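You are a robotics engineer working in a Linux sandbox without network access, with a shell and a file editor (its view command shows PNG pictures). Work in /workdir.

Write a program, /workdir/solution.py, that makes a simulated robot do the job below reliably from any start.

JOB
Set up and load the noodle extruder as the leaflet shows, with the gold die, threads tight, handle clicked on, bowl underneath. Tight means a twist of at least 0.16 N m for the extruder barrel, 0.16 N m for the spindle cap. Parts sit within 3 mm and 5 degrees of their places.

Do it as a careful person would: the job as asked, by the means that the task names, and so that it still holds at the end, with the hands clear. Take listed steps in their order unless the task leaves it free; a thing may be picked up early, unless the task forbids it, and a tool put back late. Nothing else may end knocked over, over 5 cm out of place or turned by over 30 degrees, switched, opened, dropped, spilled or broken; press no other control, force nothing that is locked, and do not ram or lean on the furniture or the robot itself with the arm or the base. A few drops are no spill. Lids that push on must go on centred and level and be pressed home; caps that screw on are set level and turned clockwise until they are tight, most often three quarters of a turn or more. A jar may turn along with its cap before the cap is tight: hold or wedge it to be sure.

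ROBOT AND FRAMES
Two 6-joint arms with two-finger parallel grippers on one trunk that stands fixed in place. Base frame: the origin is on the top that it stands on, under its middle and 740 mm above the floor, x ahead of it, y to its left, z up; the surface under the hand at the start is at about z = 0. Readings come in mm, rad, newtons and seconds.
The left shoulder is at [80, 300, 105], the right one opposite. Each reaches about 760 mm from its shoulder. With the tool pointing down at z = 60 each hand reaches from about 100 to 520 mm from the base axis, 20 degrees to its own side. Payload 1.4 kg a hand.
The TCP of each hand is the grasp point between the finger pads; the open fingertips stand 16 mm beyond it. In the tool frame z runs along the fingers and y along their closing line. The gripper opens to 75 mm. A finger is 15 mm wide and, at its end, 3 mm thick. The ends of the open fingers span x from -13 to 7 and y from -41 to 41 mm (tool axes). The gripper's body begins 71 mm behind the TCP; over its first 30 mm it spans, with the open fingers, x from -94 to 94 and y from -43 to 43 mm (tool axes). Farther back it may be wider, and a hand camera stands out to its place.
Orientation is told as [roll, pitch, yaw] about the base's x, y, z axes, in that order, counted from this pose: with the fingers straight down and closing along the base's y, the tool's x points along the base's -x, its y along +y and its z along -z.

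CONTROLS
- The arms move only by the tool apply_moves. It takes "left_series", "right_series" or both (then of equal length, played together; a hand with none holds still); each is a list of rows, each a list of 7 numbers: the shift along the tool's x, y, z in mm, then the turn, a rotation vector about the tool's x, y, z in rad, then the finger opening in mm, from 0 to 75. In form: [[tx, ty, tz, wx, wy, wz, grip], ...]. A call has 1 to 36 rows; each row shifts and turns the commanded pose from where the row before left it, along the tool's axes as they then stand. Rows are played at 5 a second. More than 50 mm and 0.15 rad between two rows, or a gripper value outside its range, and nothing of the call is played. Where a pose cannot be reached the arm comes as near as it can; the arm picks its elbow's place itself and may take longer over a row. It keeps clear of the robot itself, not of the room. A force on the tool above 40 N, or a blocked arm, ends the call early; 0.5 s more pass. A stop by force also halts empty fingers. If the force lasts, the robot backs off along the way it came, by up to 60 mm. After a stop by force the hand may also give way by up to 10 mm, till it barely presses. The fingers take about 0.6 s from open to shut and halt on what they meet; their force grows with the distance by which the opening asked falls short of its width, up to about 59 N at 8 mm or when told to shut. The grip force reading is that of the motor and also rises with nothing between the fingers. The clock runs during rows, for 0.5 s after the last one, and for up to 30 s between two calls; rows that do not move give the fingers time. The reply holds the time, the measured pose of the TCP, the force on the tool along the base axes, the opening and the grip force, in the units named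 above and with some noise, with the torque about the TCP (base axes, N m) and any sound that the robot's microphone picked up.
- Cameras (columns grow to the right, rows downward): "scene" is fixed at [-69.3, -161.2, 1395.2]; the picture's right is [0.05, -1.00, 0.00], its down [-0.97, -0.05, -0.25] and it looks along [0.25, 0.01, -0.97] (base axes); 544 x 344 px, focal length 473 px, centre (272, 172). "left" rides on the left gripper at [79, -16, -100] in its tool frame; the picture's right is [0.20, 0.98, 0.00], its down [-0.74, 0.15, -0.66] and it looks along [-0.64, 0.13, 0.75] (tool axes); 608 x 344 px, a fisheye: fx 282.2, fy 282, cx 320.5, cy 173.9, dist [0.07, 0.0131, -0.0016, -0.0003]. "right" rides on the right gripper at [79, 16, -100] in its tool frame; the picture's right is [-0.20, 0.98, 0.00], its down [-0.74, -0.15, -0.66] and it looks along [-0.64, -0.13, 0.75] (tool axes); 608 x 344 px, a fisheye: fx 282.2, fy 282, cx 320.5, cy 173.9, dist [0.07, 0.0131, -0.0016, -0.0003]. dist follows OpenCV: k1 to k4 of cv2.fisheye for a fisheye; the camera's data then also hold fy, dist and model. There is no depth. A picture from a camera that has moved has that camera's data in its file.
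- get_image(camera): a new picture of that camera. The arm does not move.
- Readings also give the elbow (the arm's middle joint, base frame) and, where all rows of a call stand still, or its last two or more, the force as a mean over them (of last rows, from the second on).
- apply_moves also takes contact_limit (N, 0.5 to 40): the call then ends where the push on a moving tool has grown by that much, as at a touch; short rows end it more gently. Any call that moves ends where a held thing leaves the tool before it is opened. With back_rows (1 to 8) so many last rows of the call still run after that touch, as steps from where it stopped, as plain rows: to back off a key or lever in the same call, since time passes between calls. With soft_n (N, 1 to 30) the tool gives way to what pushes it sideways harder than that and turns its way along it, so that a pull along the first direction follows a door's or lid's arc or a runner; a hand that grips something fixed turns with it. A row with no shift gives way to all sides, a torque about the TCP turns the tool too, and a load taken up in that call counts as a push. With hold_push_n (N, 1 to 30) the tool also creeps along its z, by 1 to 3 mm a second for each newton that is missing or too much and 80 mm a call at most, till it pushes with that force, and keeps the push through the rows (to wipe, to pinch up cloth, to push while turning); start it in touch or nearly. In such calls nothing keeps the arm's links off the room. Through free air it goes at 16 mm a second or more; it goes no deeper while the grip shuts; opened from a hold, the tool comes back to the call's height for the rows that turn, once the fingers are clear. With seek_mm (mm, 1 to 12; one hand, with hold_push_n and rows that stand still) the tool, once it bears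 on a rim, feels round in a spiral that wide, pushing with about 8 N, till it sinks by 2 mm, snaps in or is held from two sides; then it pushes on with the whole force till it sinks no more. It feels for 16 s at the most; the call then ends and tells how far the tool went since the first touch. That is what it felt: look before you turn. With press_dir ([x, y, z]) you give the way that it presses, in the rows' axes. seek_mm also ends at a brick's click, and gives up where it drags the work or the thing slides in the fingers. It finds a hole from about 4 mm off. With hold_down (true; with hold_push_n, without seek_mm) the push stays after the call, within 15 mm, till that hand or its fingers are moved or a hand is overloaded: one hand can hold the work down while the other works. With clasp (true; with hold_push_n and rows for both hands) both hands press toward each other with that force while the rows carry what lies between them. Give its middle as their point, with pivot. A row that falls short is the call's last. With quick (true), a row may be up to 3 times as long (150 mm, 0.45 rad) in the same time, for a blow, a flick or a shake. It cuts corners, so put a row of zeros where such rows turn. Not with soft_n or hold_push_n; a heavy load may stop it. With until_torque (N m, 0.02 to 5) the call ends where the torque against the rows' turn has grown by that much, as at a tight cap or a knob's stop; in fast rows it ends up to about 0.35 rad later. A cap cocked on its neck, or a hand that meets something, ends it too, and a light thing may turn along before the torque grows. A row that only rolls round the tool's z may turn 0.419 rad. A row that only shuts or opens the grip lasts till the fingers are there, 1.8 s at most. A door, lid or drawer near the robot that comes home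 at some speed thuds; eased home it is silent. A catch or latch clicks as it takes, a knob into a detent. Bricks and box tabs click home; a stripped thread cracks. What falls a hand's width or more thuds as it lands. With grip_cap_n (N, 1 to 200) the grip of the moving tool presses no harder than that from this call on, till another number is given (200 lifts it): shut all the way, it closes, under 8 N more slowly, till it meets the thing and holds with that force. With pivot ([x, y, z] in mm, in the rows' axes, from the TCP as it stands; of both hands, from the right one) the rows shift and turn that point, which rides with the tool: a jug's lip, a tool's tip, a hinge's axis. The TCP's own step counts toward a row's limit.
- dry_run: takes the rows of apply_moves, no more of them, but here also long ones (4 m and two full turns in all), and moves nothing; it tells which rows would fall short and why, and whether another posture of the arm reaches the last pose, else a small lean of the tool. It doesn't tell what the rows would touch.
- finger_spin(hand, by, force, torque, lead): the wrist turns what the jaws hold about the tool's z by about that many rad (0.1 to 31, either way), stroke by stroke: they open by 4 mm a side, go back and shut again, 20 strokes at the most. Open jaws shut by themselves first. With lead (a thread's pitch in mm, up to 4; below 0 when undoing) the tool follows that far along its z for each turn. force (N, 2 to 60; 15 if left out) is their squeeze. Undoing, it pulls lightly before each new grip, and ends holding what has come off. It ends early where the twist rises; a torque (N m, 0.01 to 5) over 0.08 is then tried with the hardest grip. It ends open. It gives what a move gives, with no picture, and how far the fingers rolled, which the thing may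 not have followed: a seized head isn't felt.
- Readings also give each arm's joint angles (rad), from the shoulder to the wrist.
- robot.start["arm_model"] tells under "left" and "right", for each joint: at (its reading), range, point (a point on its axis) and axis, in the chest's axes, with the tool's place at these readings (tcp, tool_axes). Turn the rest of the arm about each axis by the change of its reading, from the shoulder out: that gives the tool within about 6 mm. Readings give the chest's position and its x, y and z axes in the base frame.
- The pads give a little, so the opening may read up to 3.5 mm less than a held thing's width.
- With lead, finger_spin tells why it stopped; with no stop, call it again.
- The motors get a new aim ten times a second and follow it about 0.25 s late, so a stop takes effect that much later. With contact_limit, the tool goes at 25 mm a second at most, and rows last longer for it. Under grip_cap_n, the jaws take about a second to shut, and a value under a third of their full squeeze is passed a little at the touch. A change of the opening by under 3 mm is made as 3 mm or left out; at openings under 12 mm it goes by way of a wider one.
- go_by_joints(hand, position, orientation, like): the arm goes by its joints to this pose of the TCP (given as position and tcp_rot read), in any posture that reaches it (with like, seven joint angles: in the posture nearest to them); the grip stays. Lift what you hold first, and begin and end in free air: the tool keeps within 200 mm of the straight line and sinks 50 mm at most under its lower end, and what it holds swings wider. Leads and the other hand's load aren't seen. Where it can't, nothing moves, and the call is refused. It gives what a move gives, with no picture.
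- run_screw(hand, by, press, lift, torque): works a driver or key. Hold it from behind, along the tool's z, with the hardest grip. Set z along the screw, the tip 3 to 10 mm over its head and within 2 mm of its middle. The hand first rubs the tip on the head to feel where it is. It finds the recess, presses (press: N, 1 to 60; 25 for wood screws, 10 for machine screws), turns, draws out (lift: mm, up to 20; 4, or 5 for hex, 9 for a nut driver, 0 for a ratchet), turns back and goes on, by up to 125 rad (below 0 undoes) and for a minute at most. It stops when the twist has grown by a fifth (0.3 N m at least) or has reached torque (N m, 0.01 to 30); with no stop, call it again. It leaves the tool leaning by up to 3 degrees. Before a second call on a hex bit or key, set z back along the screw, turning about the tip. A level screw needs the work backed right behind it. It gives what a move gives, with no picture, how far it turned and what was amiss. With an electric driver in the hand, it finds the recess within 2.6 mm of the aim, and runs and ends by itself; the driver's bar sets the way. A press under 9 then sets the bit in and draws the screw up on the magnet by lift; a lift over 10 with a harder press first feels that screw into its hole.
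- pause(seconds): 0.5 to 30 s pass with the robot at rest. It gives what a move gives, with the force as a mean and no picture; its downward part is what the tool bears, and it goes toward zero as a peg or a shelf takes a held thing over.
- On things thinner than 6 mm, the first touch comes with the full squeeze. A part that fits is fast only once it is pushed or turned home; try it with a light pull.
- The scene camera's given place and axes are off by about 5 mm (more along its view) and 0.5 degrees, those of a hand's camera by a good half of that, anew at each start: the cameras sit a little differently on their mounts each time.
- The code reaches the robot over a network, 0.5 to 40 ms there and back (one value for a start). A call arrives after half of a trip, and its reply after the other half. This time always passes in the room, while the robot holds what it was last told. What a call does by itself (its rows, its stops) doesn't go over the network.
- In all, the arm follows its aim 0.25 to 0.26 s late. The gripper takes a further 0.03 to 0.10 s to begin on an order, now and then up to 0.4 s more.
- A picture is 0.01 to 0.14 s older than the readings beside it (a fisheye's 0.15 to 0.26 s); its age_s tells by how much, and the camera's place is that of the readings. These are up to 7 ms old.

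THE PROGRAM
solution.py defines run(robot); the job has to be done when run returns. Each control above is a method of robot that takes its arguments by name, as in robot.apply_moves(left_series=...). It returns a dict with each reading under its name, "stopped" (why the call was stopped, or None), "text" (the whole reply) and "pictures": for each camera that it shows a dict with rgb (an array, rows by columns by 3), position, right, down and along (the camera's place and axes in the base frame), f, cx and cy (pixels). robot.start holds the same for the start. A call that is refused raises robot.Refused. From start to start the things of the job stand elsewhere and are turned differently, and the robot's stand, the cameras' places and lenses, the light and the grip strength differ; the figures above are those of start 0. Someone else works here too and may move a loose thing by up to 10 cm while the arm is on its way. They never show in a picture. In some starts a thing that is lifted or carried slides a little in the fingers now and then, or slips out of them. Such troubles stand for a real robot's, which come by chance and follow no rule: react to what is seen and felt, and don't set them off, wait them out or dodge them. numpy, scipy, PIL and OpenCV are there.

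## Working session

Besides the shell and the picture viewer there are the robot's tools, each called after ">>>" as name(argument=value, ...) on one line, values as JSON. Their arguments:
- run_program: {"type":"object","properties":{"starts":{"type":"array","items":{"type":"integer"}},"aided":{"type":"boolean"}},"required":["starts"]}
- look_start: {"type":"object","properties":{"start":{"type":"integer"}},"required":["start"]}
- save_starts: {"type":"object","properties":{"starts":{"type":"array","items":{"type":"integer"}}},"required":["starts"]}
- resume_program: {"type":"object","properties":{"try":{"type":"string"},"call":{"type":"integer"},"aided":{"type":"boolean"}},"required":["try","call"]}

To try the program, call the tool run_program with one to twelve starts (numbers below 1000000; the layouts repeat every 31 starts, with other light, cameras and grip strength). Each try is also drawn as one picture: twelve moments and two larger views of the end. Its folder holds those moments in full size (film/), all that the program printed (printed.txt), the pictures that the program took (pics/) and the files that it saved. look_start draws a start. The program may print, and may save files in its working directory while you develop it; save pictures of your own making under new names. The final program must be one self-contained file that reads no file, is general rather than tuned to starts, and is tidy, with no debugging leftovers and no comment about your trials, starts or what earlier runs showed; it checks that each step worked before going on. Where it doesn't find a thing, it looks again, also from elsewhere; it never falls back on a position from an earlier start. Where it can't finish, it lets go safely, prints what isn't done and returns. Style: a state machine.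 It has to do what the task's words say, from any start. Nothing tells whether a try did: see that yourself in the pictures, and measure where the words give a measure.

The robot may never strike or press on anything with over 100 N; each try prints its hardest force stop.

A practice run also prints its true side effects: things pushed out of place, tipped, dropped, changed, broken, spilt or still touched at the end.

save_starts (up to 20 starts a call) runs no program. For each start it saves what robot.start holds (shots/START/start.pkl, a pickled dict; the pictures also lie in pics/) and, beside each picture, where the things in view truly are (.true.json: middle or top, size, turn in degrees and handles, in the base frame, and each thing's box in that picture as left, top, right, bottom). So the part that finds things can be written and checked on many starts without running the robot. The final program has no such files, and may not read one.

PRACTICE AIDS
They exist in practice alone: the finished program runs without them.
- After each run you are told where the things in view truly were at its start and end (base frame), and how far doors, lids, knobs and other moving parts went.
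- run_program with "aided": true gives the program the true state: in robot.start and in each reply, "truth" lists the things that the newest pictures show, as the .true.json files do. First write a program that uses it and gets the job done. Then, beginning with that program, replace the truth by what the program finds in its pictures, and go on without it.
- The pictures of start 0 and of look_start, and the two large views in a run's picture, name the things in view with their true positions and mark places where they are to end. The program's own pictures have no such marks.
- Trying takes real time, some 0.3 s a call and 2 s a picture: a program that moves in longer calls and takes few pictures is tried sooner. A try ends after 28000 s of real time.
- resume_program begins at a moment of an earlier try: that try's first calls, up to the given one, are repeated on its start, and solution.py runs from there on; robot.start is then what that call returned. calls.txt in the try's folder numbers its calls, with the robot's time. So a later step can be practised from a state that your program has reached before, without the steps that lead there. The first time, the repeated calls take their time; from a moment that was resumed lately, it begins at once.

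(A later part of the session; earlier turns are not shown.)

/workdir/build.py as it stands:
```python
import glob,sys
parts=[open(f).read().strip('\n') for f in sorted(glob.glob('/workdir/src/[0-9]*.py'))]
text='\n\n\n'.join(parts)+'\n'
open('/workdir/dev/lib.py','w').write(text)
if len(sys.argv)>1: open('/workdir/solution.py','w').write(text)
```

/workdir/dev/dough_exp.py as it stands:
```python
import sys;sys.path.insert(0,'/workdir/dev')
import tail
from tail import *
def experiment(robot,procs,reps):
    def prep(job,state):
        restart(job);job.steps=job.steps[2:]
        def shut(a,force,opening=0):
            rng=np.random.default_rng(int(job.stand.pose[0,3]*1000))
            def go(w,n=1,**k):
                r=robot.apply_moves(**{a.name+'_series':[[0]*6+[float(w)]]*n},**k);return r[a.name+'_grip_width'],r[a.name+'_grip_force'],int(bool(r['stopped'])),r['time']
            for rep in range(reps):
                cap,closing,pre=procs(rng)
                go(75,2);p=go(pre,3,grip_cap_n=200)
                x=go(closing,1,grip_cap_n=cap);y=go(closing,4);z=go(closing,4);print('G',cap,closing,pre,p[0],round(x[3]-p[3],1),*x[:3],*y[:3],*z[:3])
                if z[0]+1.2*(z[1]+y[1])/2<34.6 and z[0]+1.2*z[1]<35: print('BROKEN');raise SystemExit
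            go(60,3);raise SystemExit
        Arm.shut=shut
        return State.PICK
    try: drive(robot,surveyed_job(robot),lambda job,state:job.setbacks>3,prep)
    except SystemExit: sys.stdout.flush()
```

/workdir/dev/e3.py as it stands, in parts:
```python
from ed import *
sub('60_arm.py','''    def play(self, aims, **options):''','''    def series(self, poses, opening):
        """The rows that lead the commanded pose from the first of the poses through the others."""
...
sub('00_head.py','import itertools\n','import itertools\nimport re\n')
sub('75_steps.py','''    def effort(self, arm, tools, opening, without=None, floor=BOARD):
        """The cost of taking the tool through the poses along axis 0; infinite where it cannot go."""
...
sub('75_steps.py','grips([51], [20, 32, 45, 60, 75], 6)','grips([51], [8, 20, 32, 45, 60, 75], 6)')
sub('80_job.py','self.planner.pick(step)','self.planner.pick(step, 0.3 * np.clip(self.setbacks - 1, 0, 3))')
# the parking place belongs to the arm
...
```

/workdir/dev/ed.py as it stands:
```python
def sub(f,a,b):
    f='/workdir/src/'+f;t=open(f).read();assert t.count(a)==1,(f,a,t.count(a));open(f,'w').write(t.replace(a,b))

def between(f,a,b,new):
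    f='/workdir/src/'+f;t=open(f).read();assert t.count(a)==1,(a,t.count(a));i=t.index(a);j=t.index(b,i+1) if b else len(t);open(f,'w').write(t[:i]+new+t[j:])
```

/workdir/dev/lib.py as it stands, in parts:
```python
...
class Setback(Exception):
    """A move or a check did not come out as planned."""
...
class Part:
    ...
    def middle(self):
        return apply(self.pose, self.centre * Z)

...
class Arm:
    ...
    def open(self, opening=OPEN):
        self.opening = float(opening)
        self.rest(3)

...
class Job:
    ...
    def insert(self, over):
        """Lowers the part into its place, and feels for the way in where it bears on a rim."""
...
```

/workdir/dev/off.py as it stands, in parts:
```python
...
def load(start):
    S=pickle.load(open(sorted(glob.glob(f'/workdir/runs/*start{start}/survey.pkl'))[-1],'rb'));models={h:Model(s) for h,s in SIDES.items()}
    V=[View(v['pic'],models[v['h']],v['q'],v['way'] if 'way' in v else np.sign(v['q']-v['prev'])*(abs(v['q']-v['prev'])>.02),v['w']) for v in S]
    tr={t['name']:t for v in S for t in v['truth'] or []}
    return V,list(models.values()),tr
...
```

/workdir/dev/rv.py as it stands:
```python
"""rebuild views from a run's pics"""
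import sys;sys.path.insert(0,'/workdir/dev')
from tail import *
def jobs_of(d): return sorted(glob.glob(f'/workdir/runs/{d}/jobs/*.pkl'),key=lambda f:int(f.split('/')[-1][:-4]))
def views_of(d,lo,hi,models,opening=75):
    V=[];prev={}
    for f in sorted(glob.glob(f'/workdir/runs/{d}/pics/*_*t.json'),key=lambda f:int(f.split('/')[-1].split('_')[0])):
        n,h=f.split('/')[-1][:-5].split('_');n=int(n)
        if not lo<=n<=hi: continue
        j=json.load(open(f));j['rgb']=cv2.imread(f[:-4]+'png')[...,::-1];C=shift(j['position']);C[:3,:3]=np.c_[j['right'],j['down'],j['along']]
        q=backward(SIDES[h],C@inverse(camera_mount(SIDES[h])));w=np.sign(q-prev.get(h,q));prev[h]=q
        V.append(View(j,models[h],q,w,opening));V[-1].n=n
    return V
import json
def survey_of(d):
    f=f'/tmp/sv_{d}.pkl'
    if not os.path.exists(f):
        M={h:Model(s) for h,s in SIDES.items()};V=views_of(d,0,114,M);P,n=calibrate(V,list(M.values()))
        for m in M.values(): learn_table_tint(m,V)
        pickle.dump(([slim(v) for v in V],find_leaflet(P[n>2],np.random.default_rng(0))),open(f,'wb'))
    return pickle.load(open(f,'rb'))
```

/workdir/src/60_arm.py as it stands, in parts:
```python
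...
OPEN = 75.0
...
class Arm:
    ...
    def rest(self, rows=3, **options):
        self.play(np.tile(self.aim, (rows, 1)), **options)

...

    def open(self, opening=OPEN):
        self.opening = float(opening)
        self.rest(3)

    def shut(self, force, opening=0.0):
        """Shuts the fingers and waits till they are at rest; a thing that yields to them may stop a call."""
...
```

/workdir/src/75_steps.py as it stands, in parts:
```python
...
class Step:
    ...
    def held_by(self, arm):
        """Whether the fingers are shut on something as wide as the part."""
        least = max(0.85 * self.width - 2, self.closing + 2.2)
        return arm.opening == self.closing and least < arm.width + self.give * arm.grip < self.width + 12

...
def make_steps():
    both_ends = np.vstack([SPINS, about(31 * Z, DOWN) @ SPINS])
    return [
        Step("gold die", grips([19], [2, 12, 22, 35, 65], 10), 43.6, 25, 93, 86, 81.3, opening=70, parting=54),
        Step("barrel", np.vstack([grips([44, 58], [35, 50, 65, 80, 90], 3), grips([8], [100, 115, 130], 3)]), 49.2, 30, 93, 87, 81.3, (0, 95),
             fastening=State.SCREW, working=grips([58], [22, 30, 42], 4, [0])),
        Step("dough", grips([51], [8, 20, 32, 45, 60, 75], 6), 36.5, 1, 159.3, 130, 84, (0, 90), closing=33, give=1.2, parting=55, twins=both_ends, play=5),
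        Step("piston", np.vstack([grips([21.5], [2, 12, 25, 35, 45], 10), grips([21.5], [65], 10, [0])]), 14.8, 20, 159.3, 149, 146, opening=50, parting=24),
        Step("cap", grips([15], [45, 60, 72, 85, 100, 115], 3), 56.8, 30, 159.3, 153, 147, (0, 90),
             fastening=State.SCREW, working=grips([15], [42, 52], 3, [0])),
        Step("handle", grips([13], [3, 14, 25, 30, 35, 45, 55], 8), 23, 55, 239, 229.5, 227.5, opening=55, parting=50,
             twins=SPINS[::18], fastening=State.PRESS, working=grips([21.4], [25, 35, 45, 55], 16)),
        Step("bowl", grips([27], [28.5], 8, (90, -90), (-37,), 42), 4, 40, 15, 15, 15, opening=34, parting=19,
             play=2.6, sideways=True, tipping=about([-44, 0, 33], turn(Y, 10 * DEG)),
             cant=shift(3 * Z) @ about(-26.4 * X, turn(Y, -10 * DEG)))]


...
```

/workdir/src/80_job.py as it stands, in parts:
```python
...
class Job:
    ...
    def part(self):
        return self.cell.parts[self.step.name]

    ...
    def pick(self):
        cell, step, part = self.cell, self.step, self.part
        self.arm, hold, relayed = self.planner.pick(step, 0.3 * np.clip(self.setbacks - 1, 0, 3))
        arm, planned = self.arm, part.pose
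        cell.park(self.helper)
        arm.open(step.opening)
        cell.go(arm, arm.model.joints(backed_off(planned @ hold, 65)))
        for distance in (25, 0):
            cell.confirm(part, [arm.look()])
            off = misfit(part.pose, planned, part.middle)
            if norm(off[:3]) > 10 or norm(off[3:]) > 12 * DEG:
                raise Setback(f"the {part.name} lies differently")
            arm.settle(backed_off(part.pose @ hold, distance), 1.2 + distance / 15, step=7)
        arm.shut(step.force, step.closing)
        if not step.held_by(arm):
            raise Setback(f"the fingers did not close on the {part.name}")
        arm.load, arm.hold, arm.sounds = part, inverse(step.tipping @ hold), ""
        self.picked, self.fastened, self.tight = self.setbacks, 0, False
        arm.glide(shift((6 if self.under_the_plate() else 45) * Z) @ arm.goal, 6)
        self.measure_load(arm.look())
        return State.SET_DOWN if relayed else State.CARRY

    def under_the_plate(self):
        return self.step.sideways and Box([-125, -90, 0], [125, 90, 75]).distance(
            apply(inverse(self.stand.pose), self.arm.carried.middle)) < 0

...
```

```bash
cd /workdir; for s in 72 73 76 77; do echo "-- $s $(grep -c '^G' runs/056_start$s/out.txt)"; grep -E "^G|BROKEN" runs/056_start$s/out.txt | tail -22 | cut -d' ' -f2,4- | paste - - ; done
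```

```text
-- 72 30
2.0 54.3 54.0 1.9 32.8 3.8 0 32.6 3.1 0 32.6 2.9 0	2.0 55.4 55.0 2.4 32.2 3.5 0 32.2 2.9 0 32.2 3.4 0
2.0 55.3 55.0 1.9 34.4 1.3 0 34.4 1.1 0 34.4 1.1 0	2.0 54.5 54.4 2.6 31.8 3.7 0 31.8 4.2 0 31.8 3.5 0
2.4 54.8 54.6 1.7 34.2 3.1 0 34.0 1.4 0 34.0 1.5 0	2.4 54.6 54.6 2.0 32.8 4.9 0 32.2 2.7 0 32.2 3.1 0
2.0 54.9 54.8 2.6 32.0 3.4 0 32.0 2.8 0 32.0 3.3 0	2.0 54.2 54.4 2.0 33.6 10.0 0 32.2 3.1 0 32.2 2.9 0
2.0 54.7 55.0 2.1 34.4 2.0 0 34.4 2.2 0 34.4 1.7 0	2.0 55.5 55.4 2.4 32.8 3.3 0 32.8 2.8 0 32.8 3.1 0
2.0 55.0 54.8 2.5 32.2 3.8 0 32.2 3.7 0 32.2 2.9 0	2.4 54.4 54.8 2.4 32.2 2.9 0 32.2 3.0 0 32.2 3.0 0
2.0 54.4 54.0 2.4 31.2 6.0 0 31.2 5.6 0 31.2 5.1 0	2.4 54.6 55.0 1.9 32.8 4.0 0 32.6 2.0 0 32.6 2.6 0
2.4 54.8 55.0 2.1 32.8 3.3 0 32.6 2.5 0 32.6 2.9 0	2.4 55.1 55.0 2.5 32.2 3.0 0 32.2 3.3 0 32.2 3.3 0
2.0 54.4 54.0 2.5 32.0 5.0 0 31.8 3.5 0 31.8 3.8 0	2.4 54.3 54.0 2.4 31.6 4.1 0 31.6 4.2 0 31.6 4.6 0
2.4 54.6 55.0 2.1 34.4 1.3 0 30.4 5.7 0 30.4 5.8 0	2.4 54.6 55.0 2.7 31.6 18.3 0 29.6 5.5 0 29.4 5.3 0
2.4 54.3 54.0 1.9 32.8 2.2 0 32.6 1.6 0 32.6 1.6 0	BROKEN
-- 73 55
2.4 55.3 55.7 1.9 33.9 6.0 0 33.1 2.8 0 33.1 2.2 0	2.0 55.1 55.1 1.9 34.5 12.9 0 32.8 3.3 0 32.8 3.5 0
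2.0 55.2 55.7 1.9 33.9 6.9 0 33.1 2.7 0 33.1 2.9 0	2.0 54.6 54.8 1.9 33.3 7.5 0 32.5 3.2 0 32.5 2.8 0
2.0 55.0 55.1 1.7 34.5 6.9 0 33.6 2.9 0 33.6 1.7 0	2.4 55.5 56.0 2.0 33.9 3.4 0 33.6 2.5 0 33.6 2.0 0
2.0 54.6 55.1 2.0 33.6 7.8 0 32.5 3.3 0 32.5 3.2 0	2.4 54.5 55.1 2.0 33.1 5.7 0 32.8 2.4 0 32.8 2.5 0
2.0 54.7 54.5 2.0 33.3 2.9 0 33.1 2.3 0 33.1 2.4 0	2.4 54.1 53.6 2.5 31.0 8.6 0 30.4 5.5 0 30.4 6.0 0
2.0 54.9 55.1 2.0 33.1 5.5 0 32.8 2.9 0 32.8 3.2 0	2.0 54.8 55.1 1.9 36.2 1.0 0 32.2 3.1 0 32.2 3.5 0
2.4 54.2 53.9 2.5 31.3 8.6 0 30.7 6.1 0 30.7 5.9 0	2.0 54.8 54.8 2.0 36.0 0.8 0 30.2 6.7 0 30.2 6.9 0
2.0 54.6 54.8 2.0 33.3 9.2 0 32.5 3.5 0 32.5 3.3 0	2.0 54.0 53.9 2.5 31.6 3.3 0 31.6 3.5 0 31.6 3.4 0
2.4 54.2 53.9 1.8 36.0 1.2 0 32.2 3.3 0 32.2 3.4 0	2.0 54.8 55.1 2.0 36.0 0.7 0 31.6 3.7 0 31.6 4.2 0
2.4 54.6 54.8 1.9 36.0 1.2 0 31.9 3.5 0 31.9 3.4 0	2.4 54.1 53.9 2.0 35.1 1.9 0 31.3 4.3 0 31.3 4.1 0
2.4 54.3 53.9 1.9 35.1 1.3 0 27.5 1.8 0 27.8 5.9 0	BROKEN
-- 76 55
2.0 54.9 55.0 2.4 32.2 3.6 0 32.2 3.4 0 32.2 3.4 0	2.4 54.6 55.0 1.9 32.9 4.2 0 32.6 3.0 0 32.6 3.2 0
2.0 55.3 55.7 2.1 34.8 1.6 0 31.0 5.2 0 31.0 4.7 0	2.0 54.6 55.0 1.8 34.6 1.2 0 34.6 1.0 0 34.6 1.8 0
2.4 54.6 54.5 2.0 32.6 4.7 0 32.4 3.2 0 32.4 3.0 0	2.0 55.1 55.0 2.2 34.3 1.6 0 34.3 1.4 0 34.3 1.8 0
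2.4 54.3 54.5 2.1 32.6 5.3 0 32.2 2.8 0 32.4 2.9 0	2.4 54.1 54.0 2.0 32.4 5.4 0 31.9 3.7 0 31.9 4.0 0
2.0 54.3 54.0 1.9 32.4 6.1 0 31.9 3.7 0 31.9 3.5 0	2.4 55.3 55.0 2.0 32.9 3.5 0 32.6 3.2 0 32.6 2.9 0
2.0 54.4 54.7 2.0 32.9 4.2 0 32.4 2.9 0 32.4 2.7 0	2.4 54.7 55.0 2.0 34.6 1.2 0 30.2 6.6 0 30.2 6.6 0
2.0 55.1 55.0 2.1 34.3 1.4 0 34.3 1.2 0 34.3 1.1 0	2.4 54.0 54.2 1.9 32.6 5.6 0 32.2 3.5 0 32.2 3.7 0
2.4 55.0 55.0 2.1 33.6 1.3 0 33.6 2.0 0 33.6 1.9 0	2.0 54.8 55.0 1.7 34.6 1.4 0 34.6 1.3 0 34.6 1.4 0
2.0 54.2 54.5 1.9 33.1 6.4 0 32.4 3.8 0 32.4 3.0 0	2.0 54.6 55.0 2.0 33.1 4.3 0 32.6 3.2 0 32.6 2.8 0
2.4 55.4 55.0 1.9 33.1 4.6 0 32.6 2.7 0 32.6 3.3 0	2.0 54.2 53.8 2.5 31.0 5.5 0 26.4 11.7 0 26.4 6.7 0
2.4 55.2 55.0 2.1 28.6 8.0 0 27.8 4.0 0 27.8 3.7 0	BROKEN
-- 77 24
2.0 55.4 55.6 1.9 35.0 1.1 0 35.0 1.0 0 35.0 1.2 0	2.0 54.5 54.9 2.4 32.5 5.7 0 32.2 4.0 0 32.2 4.3 0
2.4 54.2 54.6 1.9 34.3 10.9 0 32.5 3.2 0 32.5 3.8 0	2.0 55.5 56.0 2.1 35.3 1.4 0 35.3 1.5 0 31.8 3.8 0
2.0 54.9 54.6 2.4 31.8 6.1 0 31.5 5.5 0 31.5 4.2 0	2.0 54.1 53.9 1.9 33.9 8.7 0 32.9 3.7 0 32.9 3.3 0
2.4 54.0 53.9 1.9 35.3 0.8 0 31.5 5.4 0 31.5 5.9 0	2.4 54.7 54.9 1.9 34.6 11.3 0 32.9 3.2 0 32.9 3.3 0
2.4 54.1 53.5 1.9 35.0 1.0 0 31.1 6.3 0 31.1 6.4 0	2.4 54.8 54.9 1.9 33.6 7.6 0 32.5 3.4 0 32.5 3.5 0
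2.4 54.5 54.6 1.9 33.9 4.9 0 33.2 2.2 0 33.2 2.2 0	2.0 55.0 54.6 2.5 35.0 1.4 0 34.3 2.3 0 34.3 1.6 0
2.4 55.1 55.3 1.9 33.6 4.5 0 33.2 3.2 0 33.2 3.1 0	2.0 55.4 56.0 1.9 33.9 4.3 0 33.6 2.6 0 33.6 2.2 0
2.4 54.7 54.9 1.9 33.9 9.5 0 32.9 2.9 0 32.9 3.3 0	2.0 54.6 54.9 2.5 32.9 3.5 0 32.9 3.5 0 32.9 2.7 0
2.0 54.1 53.9 1.9 35.3 1.3 0 35.3 1.6 0 35.3 1.1 0	2.4 55.2 54.9 1.9 33.6 7.1 0 32.9 3.0 0 32.9 3.5 0
2.4 55.0 54.9 1.9 33.9 8.4 0 32.9 3.2 0 32.9 2.9 0	2.4 54.3 54.9 2.5 31.8 16.3 0 27.3 5.7 0 27.6 6.5 0
2.0 55.3 55.3 2.4 31.8 1.8 0 31.8 1.7 0 31.8 0.9 0	BROKEN
```

```bash
cd /workdir; cat > solution.py <<'F'
import sys;sys.path.insert(0,'/workdir/dev')
from dough_exp import experiment
def run(robot): experiment(robot,lambda r:[(2,31.5,75),(3,33,75),(2.5,32.3,75)][r.integers(3)],130)
F
cat > dev/dough_sum.py <<'F'
import sys,glob,numpy as np,collections
D=collections.defaultdict(list)
for f in sorted(glob.glob(f'/workdir/runs/{sys.argv[1]}_*/out.txt')):
    n=0
    for l in open(f):
        t=l.split()
        if t[:1]==['G']: D[t[1],t[2],t[3]].append([float(x) for x in t[5:]]);last=l;n+=1
        if t[:1]==['BROKEN']: print(f[-15:-8],'BROKEN',last.strip())
    print(f[-15:-8],n)
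for k,v in D.items():
    v=np.array(v);print(k,len(v),'w',np.percentile(v[:,7],[0,5,25,50,75,95,100]).round(1),'F',np.percentile(v[:,8],[0,5,50,100]).round(1),'long',(v[:,0]>3.55).mean().round(2),'late',(v[:,1]-v[:,7]>2.2).mean().round(2),'stops',v[:,[3,6,9]].sum(0))
F
```

```text
(no output)
```

>>> run_program(starts=[72,73,76,77,82], aided=true)

```text
start 72: the program ran to its end; ended at 221 s after 134 calls; force stops 0; side effects: nx dough broken; nx dough is still touched; picture: runs/057_start72/film.png
truly, at the start (base frame, mm): noodle extruder stand middle [297.0, 209.0, 47.0], turned -77.0 degrees; round hole die middle [372.0, 571.0, 18.0], turned -31.0 degrees; buckwheat dough roll middle [214.0, 88.0, 19.0], turned -96.0 degrees; extruder piston middle [271.0, -20.0, 20.0], turned 4.0 degrees; blue noodle bowl middle [311.0, -196.0, 26.0], turned -93.0 degrees; extruder barrel middle [123.0, 456.0, 28.0], turned 35.0 degrees; spindle cap middle [372.0, 450.0, 29.0], turned -165.0 degrees; spindle handle middle [322.0, -101.0, 19.0], turned -93.0 degrees; noodle extruder leaflet middle [589.0, 229.0, 133.0], turned -91.0 degrees; dough board middle [322.0, -95.0, 4.0], turned -93.0 degrees; purple towel middle [641.0, -240.0, 23.0], its own corners [[645.0, -159.0, 3.0], [530.0, -257.0, 9.0], [741.0, -299.0, 3.0], [609.0, -166.0, 48.0]], 27% lying open; extruder parts board middle [300.0, 542.0, 4.0], turned -94.0 degrees; slotted die middle [298.0, 671.0, 19.0], turned -94.0 degrees
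truly, at the end (base frame, mm): noodle extruder stand middle [297.0, 209.0, 47.0], turned -77.0 degrees; round hole die middle [372.0, 571.0, 18.0], turned -31.0 degrees; buckwheat dough roll middle [221.0, 88.0, 19.0], turned -97.0 degrees; extruder piston middle [271.0, -20.0, 20.0], turned 4.0 degrees; blue noodle bowl middle [311.0, -196.0, 26.0], turned -93.0 degrees; extruder barrel middle [123.0, 456.0, 28.0], turned 35.0 degrees; spindle cap middle [372.0, 450.0, 29.0], turned -165.0 degrees; spindle handle middle [322.0, -101.0, 19.0], turned -93.0 degrees; dough board middle [322.0, -95.0, 4.0], turned -93.0 degrees; noodle extruder leaflet middle [589.0, 229.0, 133.0], turned -91.0 degrees; purple towel middle [641.0, -240.0, 23.0], its own corners [[645.0, -159.0, 3.0], [530.0, -257.0, 9.0], [741.0, -299.0, 3.0], [609.0, -166.0, 48.0]], 27% lying open

start 73: the program ran to its end; ended at 180 s after 111 calls; force stops 0; side effects: nx dough broken; picture: runs/057_start73/film.png
truly, at the start (base frame, mm): noodle extruder stand middle [207.0, 73.0, 47.0], turned -97.0 degrees; round hole die middle [186.0, 388.0, 17.0], turned 56.0 degrees; buckwheat dough roll middle [128.0, -131.0, 19.0], turned -92.0 degrees; extruder piston middle [293.0, -167.0, 20.0], turned 97.0 degrees; blue noodle bowl middle [245.0, -347.0, 26.0], turned -90.0 degrees; extruder barrel middle [313.0, 393.0, 36.0], turned -79.0 degrees; spindle cap middle [390.0, 114.0, 21.0], turned 120.0 degrees; spindle handle middle [250.0, -251.0, 19.0], turned -90.0 degrees; dough board middle [250.0, -245.0, 4.0], turned -90.0 degrees; extruder parts board middle [256.0, 370.0, 4.0], turned -97.0 degrees; purple towel middle [591.0, -390.0, 23.0], its own corners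 [[595.0, -309.0, 3.0], [480.0, -407.0, 9.0], [691.0, -449.0, 3.0], [559.0, -316.0, 48.0]], 27% lying open; slotted die middle [262.0, 498.0, 19.0], turned -97.0 degrees; noodle extruder leaflet middle [515.0, 35.0, 133.0], turned -103.0 degrees; noodle press thickness dial middle [798.0, 390.0, 150.0], turned to 0.0 degrees (shut 0.0, open 100.0)
truly, at the end (base frame, mm): noodle extruder stand middle [207.0, 73.0, 47.0], turned -97.0 degrees; round hole die middle [186.0, 388.0, 17.0], turned 56.0 degrees; buckwheat dough roll middle [122.0, -132.0, 19.0], turned -93.0 degrees; blue noodle bowl middle [245.0, -347.0, 26.0], turned -90.0 degrees; extruder barrel middle [313.0, 393.0, 36.0], turned -79.0 degrees; spindle cap middle [390.0, 114.0, 21.0], turned 120.0 degrees; spindle handle middle [250.0, -251.0, 19.0], turned -90.0 degrees; dough board middle [250.0, -245.0, 4.0], turned -90.0 degrees; extruder parts board middle [256.0, 370.0, 4.0], turned -97.0 degrees; slotted die middle [262.0, 498.0, 19.0], turned -97.0 degrees; noodle extruder leaflet middle [515.0, 35.0, 133.0], turned -103.0 degrees
truly, parts that move: noodle press thickness dial turns from 0 (shut) to 100 (open) degrees: 0 at the start, 0 to 0 on the way, 0 at the end

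start 76: the program ran to its end; ended at 542 s after 323 calls; force stops 0; side effects: nx dough broken; nx dough is still touched; picture: runs/057_start76/film.png
truly, at the start (base frame, mm): noodle extruder stand middle [274.0, 45.0, 47.0], turned -97.0 degrees; round hole die middle [216.0, 301.0, 19.0], turned -102.0 degrees; buckwheat dough roll middle [301.0, -99.0, 39.0], turned -81.0 degrees; extruder piston middle [196.0, -122.0, 20.0], turned -173.0 degrees; blue noodle bowl middle [245.0, -347.0, 26.0], turned -90.0 degrees; extruder barrel middle [240.0, 205.0, 33.0], turned 13.0 degrees; spindle cap middle [170.0, 416.0, 24.0], turned -36.0 degrees; spindle handle middle [250.0, -251.0, 19.0], turned -90.0 degrees; dough board middle [250.0, -245.0, 4.0], turned -90.0 degrees; extruder parts board middle [243.0, 360.0, 4.0], turned -102.0 degrees; purple towel middle [591.0, -390.0, 23.0], its own corners [[595.0, -309.0, 3.0], [480.0, -407.0, 9.0], [691.0, -449.0, 3.0], [559.0, -316.0, 48.0]], 27% lying open; slotted die middle [260.0, 487.0, 19.0], turned -102.0 degrees; noodle extruder leaflet middle [542.0, 45.0, 133.0], turned -78.0 degrees; noodle press thickness dial middle [798.0, 390.0, 150.0], turned to 0.0 degrees (shut 0.0, open 100.0)
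truly, at the end (base frame, mm): noodle extruder stand middle [274.0, 45.0, 47.0], turned -97.0 degrees; round hole die middle [216.0, 301.0, 19.0], turned -102.0 degrees; buckwheat dough roll middle [300.0, -96.0, 39.0], turned -81.0 degrees; extruder piston middle [196.0, -122.0, 20.0], turned -173.0 degrees; blue noodle bowl middle [245.0, -347.0, 26.0], turned -90.0 degrees; extruder barrel middle [240.0, 205.0, 33.0], turned 13.0 degrees; spindle cap middle [170.0, 416.0, 24.0], turned -36.0 degrees; spindle handle middle [250.0, -251.0, 19.0], turned -90.0 degrees; dough board middle [250.0, -245.0, 4.0], turned -90.0 degrees; extruder parts board middle [243.0, 360.0, 4.0], turned -102.0 degrees; slotted die middle [260.0, 487.0, 19.0], turned -102.0 degrees; noodle extruder leaflet middle [542.0, 45.0, 133.0], turned -78.0 degrees; purple towel middle [591.0, -390.0, 23.0], its own corners [[595.0, -309.0, 3.0], [480.0, -407.0, 9.0], [691.0, -449.0, 3.0], [559.0, -316.0, 48.0]], 27% lying open
truly, parts that move: noodle press thickness dial turns from 0 (shut) to 100 (open) degrees: 0 at the start, 0 to 0 on the way, 0 at the end

start 77: the program ran to its end; ended at 120 s after 73 calls; force stops 0; side effects: nx dough broken; nx dough is still touched; picture: runs/057_start77/film.png
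truly, at the start (base frame, mm): noodle extruder stand middle [262.0, 2.0, 47.0], turned -77.0 degrees; round hole die middle [261.0, 214.0, 19.0], turned 177.0 degrees; buckwheat dough roll middle [345.0, -197.0, 39.0], turned 49.0 degrees; extruder piston middle [241.0, -231.0, 20.0], turned -99.0 degrees; blue noodle bowl middle [295.0, -397.0, 26.0], turned -90.0 degrees; extruder barrel middle [433.0, 386.0, 28.0], turned -125.0 degrees; spindle cap middle [399.0, 273.0, 37.0], turned 94.0 degrees; spindle handle middle [300.0, -301.0, 19.0], turned -90.0 degrees; extruder parts board middle [328.0, 315.0, 4.0], turned -92.0 degrees; dough board middle [300.0, -295.0, 4.0], turned -90.0 degrees; slotted die middle [322.0, 443.0, 19.0], turned -92.0 degrees; purple towel middle [641.0, -440.0, 23.0], its own corners [[645.0, -359.0, 3.0], [530.0, -457.0, 9.0], [741.0, -499.0, 3.0], [609.0, -366.0, 48.0]], 27% lying open; noodle extruder leaflet middle [562.0, -14.0, 133.0], turned -86.0 degrees
truly, at the end (base frame, mm): noodle extruder stand middle [262.0, 2.0, 47.0], turned -77.0 degrees; round hole die middle [261.0, 214.0, 19.0], turned 177.0 degrees; buckwheat dough roll middle [346.0, -199.0, 39.0], turned 49.0 degrees; extruder piston middle [241.0, -231.0, 20.0], turned -99.0 degrees; blue noodle bowl middle [295.0, -397.0, 26.0], turned -90.0 degrees; extruder barrel middle [433.0, 386.0, 28.0], turned -125.0 degrees; spindle cap middle [399.0, 273.0, 37.0], turned 94.0 degrees; spindle handle middle [300.0, -301.0, 19.0], turned -90.0 degrees; dough board middle [300.0, -295.0, 4.0], turned -90.0 degrees; extruder parts board middle [328.0, 315.0, 4.0], turned -92.0 degrees; slotted die middle [322.0, 443.0, 19.0], turned -92.0 degrees; noodle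 extruder leaflet middle [562.0, -14.0, 133.0], turned -86.0 degrees; purple towel middle [641.0, -440.0, 23.0], its own corners [[645.0, -359.0, 3.0], [530.0, -457.0, 9.0], [741.0, -499.0, 3.0], [609.0, -366.0, 48.0]], 27% lying open

start 82: the program ran to its end; ended at 51 s after 30 calls; force stops 0; side effects: nx dough broken; nx dough is still touched; picture: runs/057_start82/film.png
truly, at the start (base frame, mm): noodle extruder stand middle [276.0, 171.0, 47.0], turned -90.0 degrees; round hole die middle [356.0, 353.0, 11.0], turned -144.0 degrees; buckwheat dough roll middle [306.0, -31.0, 39.0], turned -59.0 degrees; extruder piston middle [178.0, 22.0, 17.0], turned -95.0 degrees; blue noodle bowl middle [366.0, -255.0, 23.0], turned -150.0 degrees; extruder barrel middle [31.0, 470.0, 28.0], turned 27.0 degrees; spindle cap middle [217.0, 392.0, 37.0], turned 134.0 degrees; spindle handle middle [270.0, -134.0, 19.0], turned -84.0 degrees; noodle extruder leaflet middle [548.0, 178.0, 133.0], turned -91.0 degrees; purple towel middle [591.0, -290.0, 23.0], its own corners [[595.0, -209.0, 3.0], [480.0, -307.0, 9.0], [691.0, -349.0, 3.0], [559.0, -216.0, 48.0]], 27% lying open; dough board middle [269.0, -128.0, 4.0], turned -84.0 degrees; extruder parts board middle [242.0, 476.0, 4.0], turned -93.0 degrees; slotted die middle [238.0, 605.0, 19.0], turned -93.0 degrees; noodle press thickness dial middle [798.0, 490.0, 150.0], turned to 0.0 degrees (shut 0.0, open 100.0)
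truly, at the end (base frame, mm): noodle extruder stand middle [276.0, 171.0, 47.0], turned -90.0 degrees; round hole die middle [356.0, 353.0, 11.0], turned -144.0 degrees; buckwheat dough roll middle [306.0, -31.0, 39.0], turned -59.0 degrees; extruder piston middle [178.0, 22.0, 17.0], turned -95.0 degrees; blue noodle bowl middle [366.0, -255.0, 23.0], turned -150.0 degrees; extruder barrel middle [31.0, 470.0, 28.0], turned 27.0 degrees; spindle cap middle [217.0, 392.0, 37.0], turned 134.0 degrees; spindle handle middle [270.0, -134.0, 19.0], turned -84.0 degrees; dough board middle [269.0, -128.0, 4.0], turned -84.0 degrees; extruder parts board middle [242.0, 476.0, 4.0], turned -93.0 degrees; noodle extruder leaflet middle [548.0, 178.0, 133.0], turned -91.0 degrees; slotted die middle [238.0, 605.0, 19.0], turned -93.0 degrees; purple towel middle [591.0, -290.0, 23.0], its own corners [[595.0, -209.0, 3.0], [480.0, -307.0, 9.0], [691.0, -349.0, 3.0], [559.0, -216.0, 48.0]], 27% lying open
truly, parts that move: noodle press thickness dial turns from 0 (shut) to 100 (open) degrees: 0 at the start, 0 to 0 on the way, 0 at the end
```

```bash
cd /workdir; python3 dev/dough_sum.py 057
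```

```text
start72 BROKEN G 2 31.5 75 75.0 3.6 30.2 1.2 0 30.2 1.2 0 30.2 1.2 0
start72 24
start73 BROKEN G 2 31.5 75 74.8 4.4 30.2 5.6 1 31.6 0.1 0 31.6 0.1 0
start73 19
start76 BROKEN G 3 33 75 74.6 3.1 32.9 0.8 0 32.9 0.2 0 32.9 0.7 0
start76 62
start77 BROKEN G 2.5 32.3 75 74.5 3.4 35.0 1.9 0 32.5 0.2 1 32.5 0.6 0
start77 12
start82 BROKEN G 3 33 75 74.5 3.3 32.4 8.2 0 33.5 0.2 1 33.5 0.6 0
start82 3
('2', '31.5', '75') 38 w [30.2 30.7 31.8 32.6 32.8 34.8 35.5] F [0.1 0.8 3.1 5.8] long 0.34 late 0.08 stops [4. 2. 0.]
('2.5', '32.3', '75') 48 w [31.  31.3 31.9 32.5 32.8 33.6 36.4] F [0.6 2.1 3.2 6.2] long 0.21 late 0.08 stops [ 6. 16.  0.]
('3', '33', '75') 34 w [31.6 31.7 32.  32.6 33.4 33.6 36.5] F [0.6 1.1 3.  4.3] long 0.21 late 0.0 stops [ 8. 17.  0.]
```

```bash
cd /workdir; sed -i 's/go(75,2);p=go(pre,3,grip_cap_n=200)/go(52,4,grip_cap_n=200);p=go(pre,3,grip_cap_n=200)/' dev/dough_exp.py; cat > solution.py <<'F'
import sys;sys.path.insert(0,'/workdir/dev')
from dough_exp import experiment
def run(robot): experiment(robot,lambda r:(1,31.5,[43.0,43.4,43.8][r.integers(3)]),90)
F
grep -n "" runs/057_start82/calls.txt | sed -n '8,20p'; sed -n '/PICK/,$p' runs/057_start82/out.txt | cut -c1-100 | head
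```

```text
8:8 21.7 s apply_moves
9:9 22.6 s apply_moves
10:10 22.6 s get_image
11:11 24.7 s apply_moves
12:12 25.6 s apply_moves
13:13 25.6 s get_image
14:14 27.3 s apply_moves
15:15 28.2 s apply_moves
16:16 29.1 s apply_moves
17:17 30.2 s apply_moves
18:18 33.5 s apply_moves
19:19 34.9 s apply_moves
20:20 36.2 s apply_moves
[121] == PICK dough t=11 real=0 cpu=0
[122]   plan right lean 60 relay False
[127]   fit#1 n2 dough 0.70 d[ 0.6 -1.  -0.5] r0.6
[130]   fit#2 n2 dough 0.74 d[0.  0.2 0.5] r0.8
[132]   settled [ 0.3 -0.8 -0.9]
G 2 31.5 75 74.9 3.3 33.1 5.0 0 32.8 3.0 0 32.8 3.3 0
G 3 33 75 74.9 3.1 33.5 6.3 0 32.8 2.6 1 32.8 3.2 0
G 3 33 75 74.5 3.3 32.4 8.2 0 33.5 0.2 1 33.5 0.6 0
BROKEN
```

>>> run_program(starts=[73,77,82], aided=true)

```text
start 73: the program ran to its end; ended at 500 s after 361 calls; force stops 0; side effects: nx dough is still touched; picture: runs/058_start73/film.png
truly, at the start (base frame, mm): noodle extruder stand middle [207.0, 73.0, 47.0], turned -97.0 degrees; round hole die middle [186.0, 388.0, 17.0], turned 56.0 degrees; buckwheat dough roll middle [128.0, -131.0, 19.0], turned -92.0 degrees; extruder piston middle [293.0, -167.0, 20.0], turned 97.0 degrees; blue noodle bowl middle [245.0, -347.0, 26.0], turned -90.0 degrees; extruder barrel middle [313.0, 393.0, 36.0], turned -79.0 degrees; spindle cap middle [390.0, 114.0, 21.0], turned 120.0 degrees; spindle handle middle [250.0, -251.0, 19.0], turned -90.0 degrees; dough board middle [250.0, -245.0, 4.0], turned -90.0 degrees; extruder parts board middle [256.0, 370.0, 4.0], turned -97.0 degrees; purple towel middle [591.0, -390.0, 23.0], its own corners [[595.0, -309.0, 3.0], [480.0, -407.0, 9.0], [691.0, -449.0, 3.0], [559.0, -316.0, 48.0]], 27% lying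 open; slotted die middle [262.0, 498.0, 19.0], turned -97.0 degrees; noodle extruder leaflet middle [515.0, 35.0, 133.0], turned -103.0 degrees; noodle press thickness dial middle [798.0, 390.0, 150.0], turned to 0.0 degrees (shut 0.0, open 100.0)
truly, at the end (base frame, mm): noodle extruder stand middle [207.0, 73.0, 47.0], turned -97.0 degrees; round hole die middle [186.0, 388.0, 17.0], turned 56.0 degrees; buckwheat dough roll middle [111.0, -130.0, 19.0], turned -96.0 degrees; blue noodle bowl middle [245.0, -347.0, 26.0], turned -90.0 degrees; extruder barrel middle [313.0, 393.0, 36.0], turned -79.0 degrees; spindle cap middle [390.0, 114.0, 21.0], turned 120.0 degrees; spindle handle middle [250.0, -251.0, 19.0], turned -90.0 degrees; dough board middle [250.0, -245.0, 4.0], turned -90.0 degrees; extruder parts board middle [256.0, 370.0, 4.0], turned -97.0 degrees; slotted die middle [262.0, 498.0, 19.0], turned -97.0 degrees; noodle extruder leaflet middle [515.0, 35.0, 133.0], turned -103.0 degrees
truly, parts that move: noodle press thickness dial turns from 0 (shut) to 100 (open) degrees: 0 at the start, 0 to 0 on the way, 0 at the end

start 77: the program ran to its end; ended at 626 s after 464 calls; force stops 0; side effects: none; picture: runs/058_start77/film.png
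truly, at the start (base frame, mm): noodle extruder stand middle [262.0, 2.0, 47.0], turned -77.0 degrees; round hole die middle [261.0, 214.0, 19.0], turned 177.0 degrees; buckwheat dough roll middle [345.0, -197.0, 39.0], turned 49.0 degrees; extruder piston middle [241.0, -231.0, 20.0], turned -99.0 degrees; blue noodle bowl middle [295.0, -397.0, 26.0], turned -90.0 degrees; extruder barrel middle [433.0, 386.0, 28.0], turned -125.0 degrees; spindle cap middle [399.0, 273.0, 37.0], turned 94.0 degrees; spindle handle middle [300.0, -301.0, 19.0], turned -90.0 degrees; extruder parts board middle [328.0, 315.0, 4.0], turned -92.0 degrees; dough board middle [300.0, -295.0, 4.0], turned -90.0 degrees; slotted die middle [322.0, 443.0, 19.0], turned -92.0 degrees; purple towel middle [641.0, -440.0, 23.0], its own corners [[645.0, -359.0, 3.0], [530.0, -457.0, 9.0], [741.0, -499.0, 3.0], [609.0, -366.0, 48.0]], 27% lying open; noodle extruder leaflet middle [562.0, -14.0, 133.0], turned -86.0 degrees
truly, at the end (base frame, mm): noodle extruder stand middle [262.0, 2.0, 47.0], turned -77.0 degrees; round hole die middle [261.0, 214.0, 19.0], turned 177.0 degrees; buckwheat dough roll middle [346.0, -200.0, 39.0], turned 48.0 degrees; extruder piston middle [241.0, -231.0, 20.0], turned -99.0 degrees; blue noodle bowl middle [295.0, -397.0, 26.0], turned -90.0 degrees; extruder barrel middle [433.0, 386.0, 28.0], turned -125.0 degrees; spindle cap middle [399.0, 273.0, 37.0], turned 94.0 degrees; spindle handle middle [300.0, -301.0, 19.0], turned -90.0 degrees; dough board middle [300.0, -295.0, 4.0], turned -90.0 degrees; extruder parts board middle [328.0, 315.0, 4.0], turned -92.0 degrees; slotted die middle [322.0, 443.0, 19.0], turned -92.0 degrees; noodle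 extruder leaflet middle [562.0, -14.0, 133.0], turned -86.0 degrees; purple towel middle [641.0, -440.0, 23.0], its own corners [[645.0, -359.0, 3.0], [530.0, -457.0, 9.0], [741.0, -499.0, 3.0], [609.0, -366.0, 48.0]], 27% lying open

start 82: the program ran to its end; ended at 636 s after 466 calls; force stops 0; side effects: none; picture: runs/058_start82/film.png
truly, at the start (base frame, mm): noodle extruder stand middle [276.0, 171.0, 47.0], turned -90.0 degrees; round hole die middle [356.0, 353.0, 11.0], turned -144.0 degrees; buckwheat dough roll middle [306.0, -31.0, 39.0], turned -59.0 degrees; extruder piston middle [178.0, 22.0, 17.0], turned -95.0 degrees; blue noodle bowl middle [366.0, -255.0, 23.0], turned -150.0 degrees; extruder barrel middle [31.0, 470.0, 28.0], turned 27.0 degrees; spindle cap middle [217.0, 392.0, 37.0], turned 134.0 degrees; spindle handle middle [270.0, -134.0, 19.0], turned -84.0 degrees; noodle extruder leaflet middle [548.0, 178.0, 133.0], turned -91.0 degrees; purple towel middle [591.0, -290.0, 23.0], its own corners [[595.0, -209.0, 3.0], [480.0, -307.0, 9.0], [691.0, -349.0, 3.0], [559.0, -216.0, 48.0]], 27% lying open; dough board middle [269.0, -128.0, 4.0], turned -84.0 degrees; extruder parts board middle [242.0, 476.0, 4.0], turned -93.0 degrees; slotted die middle [238.0, 605.0, 19.0], turned -93.0 degrees; noodle press thickness dial middle [798.0, 490.0, 150.0], turned to 0.0 degrees (shut 0.0, open 100.0)
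truly, at the end (base frame, mm): noodle extruder stand middle [276.0, 171.0, 47.0], turned -90.0 degrees; round hole die middle [356.0, 353.0, 11.0], turned -144.0 degrees; buckwheat dough roll middle [312.0, -30.0, 39.0], turned -55.0 degrees; extruder piston middle [176.0, 22.0, 17.0], turned -95.0 degrees; blue noodle bowl middle [368.0, -255.0, 23.0], turned -150.0 degrees; extruder barrel middle [31.0, 470.0, 28.0], turned 27.0 degrees; spindle cap middle [217.0, 392.0, 37.0], turned 134.0 degrees; spindle handle middle [270.0, -134.0, 19.0], turned -85.0 degrees; dough board middle [269.0, -128.0, 4.0], turned -85.0 degrees; extruder parts board middle [242.0, 476.0, 4.0], turned -93.0 degrees; noodle extruder leaflet middle [548.0, 178.0, 133.0], turned -91.0 degrees; slotted die middle [238.0, 605.0, 19.0], turned -93.0 degrees; purple towel middle [591.0, -290.0, 23.0], its own corners [[595.0, -209.0, 3.0], [480.0, -307.0, 9.0], [691.0, -349.0, 3.0], [559.0, -216.0, 48.0]], 27% lying open
truly, parts that move: noodle press thickness dial turns from 0 (shut) to 100 (open) degrees: 0 at the start, 0 to 0 on the way, 0 at the end
```

```bash
cd /workdir; python3 dev/dough_sum.py 058; cat runs/058_*/out.txt | grep "^G" | awk '{print $4,$5,$6,$7,$8,$13,$14}' | shuf -n 60 --random-source=build.py | sort | paste - - - -
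```

```text
start73 BROKEN G 1 31.5 43.4 42.9 1.1 36.0 0.7 0 31.9 1.7 1 31.9 2.3 0
start73 69
start77 90
start82 90
('1', '31.5', '43.0') 74 w [31.3 31.6 32.8 35.1 36.  36.4 36.8] F [0.  0.4 1.2 4.7] long 0.0 late 0.19 stops [0. 6. 0.]
('1', '31.5', '43.8') 88 w [31.1 32.1 32.8 33.9 35.1 36.8 37.4] F [0.1 0.6 2.  5.8] long 0.0 late 0.12 stops [1. 1. 1.]
('1', '31.5', '43.4') 87 w [29.6 31.3 32.4 33.1 34.5 36.4 37.1] F [0.1 0.4 2.6 6.9] long 0.0 late 0.2 stops [ 0. 10.  0.]
43.0 42.6 1.1 35.7 0.4 35.7 1.2	43.0 42.6 1.1 35.7 0.6 35.7 0.8	43.0 42.6 1.1 35.7 0.9 35.7 0.8	43.0 42.6 1.2 35.7 0.6 35.7 0.6
43.0 42.6 1.7 32.5 3.1 32.5 2.5	43.0 42.7 1.1 36.0 1.0 36.0 0.8	43.0 42.7 1.1 36.0 1.3 36.0 1.3	43.0 42.9 1.8 35.1 1.0 35.1 1.2
43.0 43.0 1.1 36.0 0.6 36.0 0.5	43.0 43.0 1.1 36.0 0.9 36.0 0.9	43.0 43.0 1.1 36.0 1.2 36.0 0.0	43.0 43.2 1.2 36.2 1.0 31.6 4.1
43.0 43.3 1.1 36.3 0.5 32.8 2.8	43.0 43.3 1.2 36.3 0.9 32.8 2.3	43.0 43.3 1.3 34.3 1.0 34.3 1.5	43.0 43.4 1.1 36.4 0.5 36.4 0.5
43.0 43.4 1.1 36.4 0.6 36.4 0.4	43.0 43.4 1.1 36.8 0.6 32.5 3.1	43.0 43.4 1.1 36.8 0.9 32.2 3.8	43.0 43.4 1.2 36.8 0.5 32.2 3.9
43.0 43.5 1.1 33.9 7.7 32.8 1.9	43.4 42.9 1.1 36.3 1.3 32.4 2.6	43.4 43.2 1.1 34.5 1.6 34.5 1.2	43.4 43.2 1.2 34.2 9.6 32.8 2.5
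43.4 43.2 1.3 34.5 1.5 34.5 1.4	43.4 43.3 1.1 36.7 0.3 30.8 4.4	43.4 43.3 1.2 36.3 0.3 32.0 4.2	43.4 43.3 1.6 32.4 2.8 32.4 3.1
43.4 43.4 1.6 33.2 18.0 31.1 5.7	43.4 43.5 1.1 36.8 0.9 31.3 4.1	43.4 43.5 1.2 34.2 9.0 32.8 2.8	43.4 43.5 1.6 32.5 2.2 32.5 2.5
43.4 43.5 1.6 32.5 2.7 32.5 3.5	43.4 43.5 1.6 32.5 2.8 32.5 2.0	43.4 43.7 1.8 32.4 2.2 32.4 2.4	43.4 43.8 1.1 36.8 1.2 36.8 1.0
43.4 43.8 1.2 33.6 3.5 33.3 2.6	43.4 43.8 1.2 33.6 4.2 33.3 1.9	43.4 43.8 1.3 35.1 1.0 35.1 1.0	43.4 43.8 1.7 32.8 2.1 32.8 2.8
43.4 43.8 1.7 32.8 2.4 32.8 3.1	43.8 43.2 1.1 36.5 0.2 35.7 0.8	43.8 43.3 1.1 36.3 0.6 32.0 4.1	43.8 43.4 1.1 34.3 3.4 33.9 2.3
43.8 43.4 1.1 36.8 0.2 36.8 0.6	43.8 43.4 1.2 36.8 0.9 36.8 0.1	43.8 43.5 1.1 33.9 6.2 33.1 2.1	43.8 43.5 1.1 33.9 7.5 33.1 1.9
43.8 43.5 1.1 34.8 1.8 34.8 0.9	43.8 43.7 1.1 33.9 5.4 33.1 2.2	43.8 43.7 1.1 33.9 6.0 33.1 2.8	43.8 43.8 1.1 36.8 1.1 36.8 0.4
43.8 43.8 1.1 37.1 0.8 37.1 0.9	43.8 43.8 1.5 35.7 0.0 32.5 3.9	43.8 43.8 1.6 32.8 2.5 32.8 2.3	43.8 43.8 1.6 32.8 3.1 32.8 2.7
43.8 43.8 1.7 32.8 2.6 32.8 2.5	43.8 43.8 1.7 32.8 2.7 32.8 2.3	43.8 44.1 1.1 33.5 3.7 33.5 2.2	43.8 44.4 1.1 37.4 0.7 37.4 0.9
```

```bash
cd /workdir/dev; python3 - <<'F'
from ed import *
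sub('75_steps.py','closing=33, give=1.2,','closing=31.5, give=1.2,')
sub('60_arm.py','''    def open(self, opening=OPEN):
        self.opening = float(opening)
        self.rest(3)
''','''    def open(self, opening=OPEN, **options):
        self.opening = float(opening)
        self.rest(3, **options)
''')
sub('80_job.py','''        arm.shut(step.force, step.closing)
        if not step.held_by(arm):
            raise Setback(f"the fingers did not close on the {part.name}")
        arm.load, arm.hold''','''        self.grip()
        arm.load, arm.hold''')
sub('80_job.py','''    def under_the_plate(self):''','''    def grip(self):
        """Shuts the fingers on the part.

        A soft one is met from close by, with the least force, and anew till the fingers sink in enough to hold it.
        """
        arm, step = self.arm, self.step
        for _ in range(10):
            for gap in (15.5, 7.3) if self.part.soft else ():
                arm.open(step.width + gap, grip_cap_n=200)
            arm.shut(step.force, step.closing)
            if arm.width < step.width - 2.5 or not self.part.soft:
                break
        if not step.held_by(arm):
            raise Setback(f"the fingers did not close on the {step.name}")

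    def under_the_plate(self):''')
F
cd ..; python3 build.py; python3 - <<'F'
import sys;sys.path.insert(0,'/workdir/dev')
from rv import *
job,state,n,truth=pickle.load(open('/workdir/runs/048_start84/jobs/589.pkl','rb'))
print({k:(p.middle.round() if p.pose is not None else None) for k,p in job.cell.parts.items()})
print(truth['spindle cap']); print(job.cell.whereabouts.popitem()[1].round(2))
V=views_of('048_start84',590,604,{a.name:a.model for a in job.cell.arms})
ims=[cv2.resize(v.rgb[::-1,::-1,::-1],None,fx=1.3,fy=1.3) for v in V]
cv2.imwrite('/workdir/view/a.png',np.vstack([np.hstack(ims[i:i+2]) for i in (0,2)]))
F
```

```text
{'stand': array([ 306., -114.,    7.]), 'bowl': array([ 414., -541.,   27.]), 'handle': array([ 338., -397.,   18.]), 'gold die': None, 'slotted die': array([305., 334.,  17.]), 'barrel': None, 'dough': None, 'piston': None, 'cap': None}
{'name': 'spindle cap', 'centre': [437.0, 114.0, 21.0], 'size': [58.0, 58.0, 92.0], 'yaw': 130.0, 'tilt': 111, 'foot_top_z': [-32.0, 74.0]}
[[  0.2    0.97  -0.12 367.92]
 [ -0.03  -0.12  -0.99 238.47]
 [ -0.98   0.2    0.01  82.59]
 [  0.     0.     0.     1.  ]]
```

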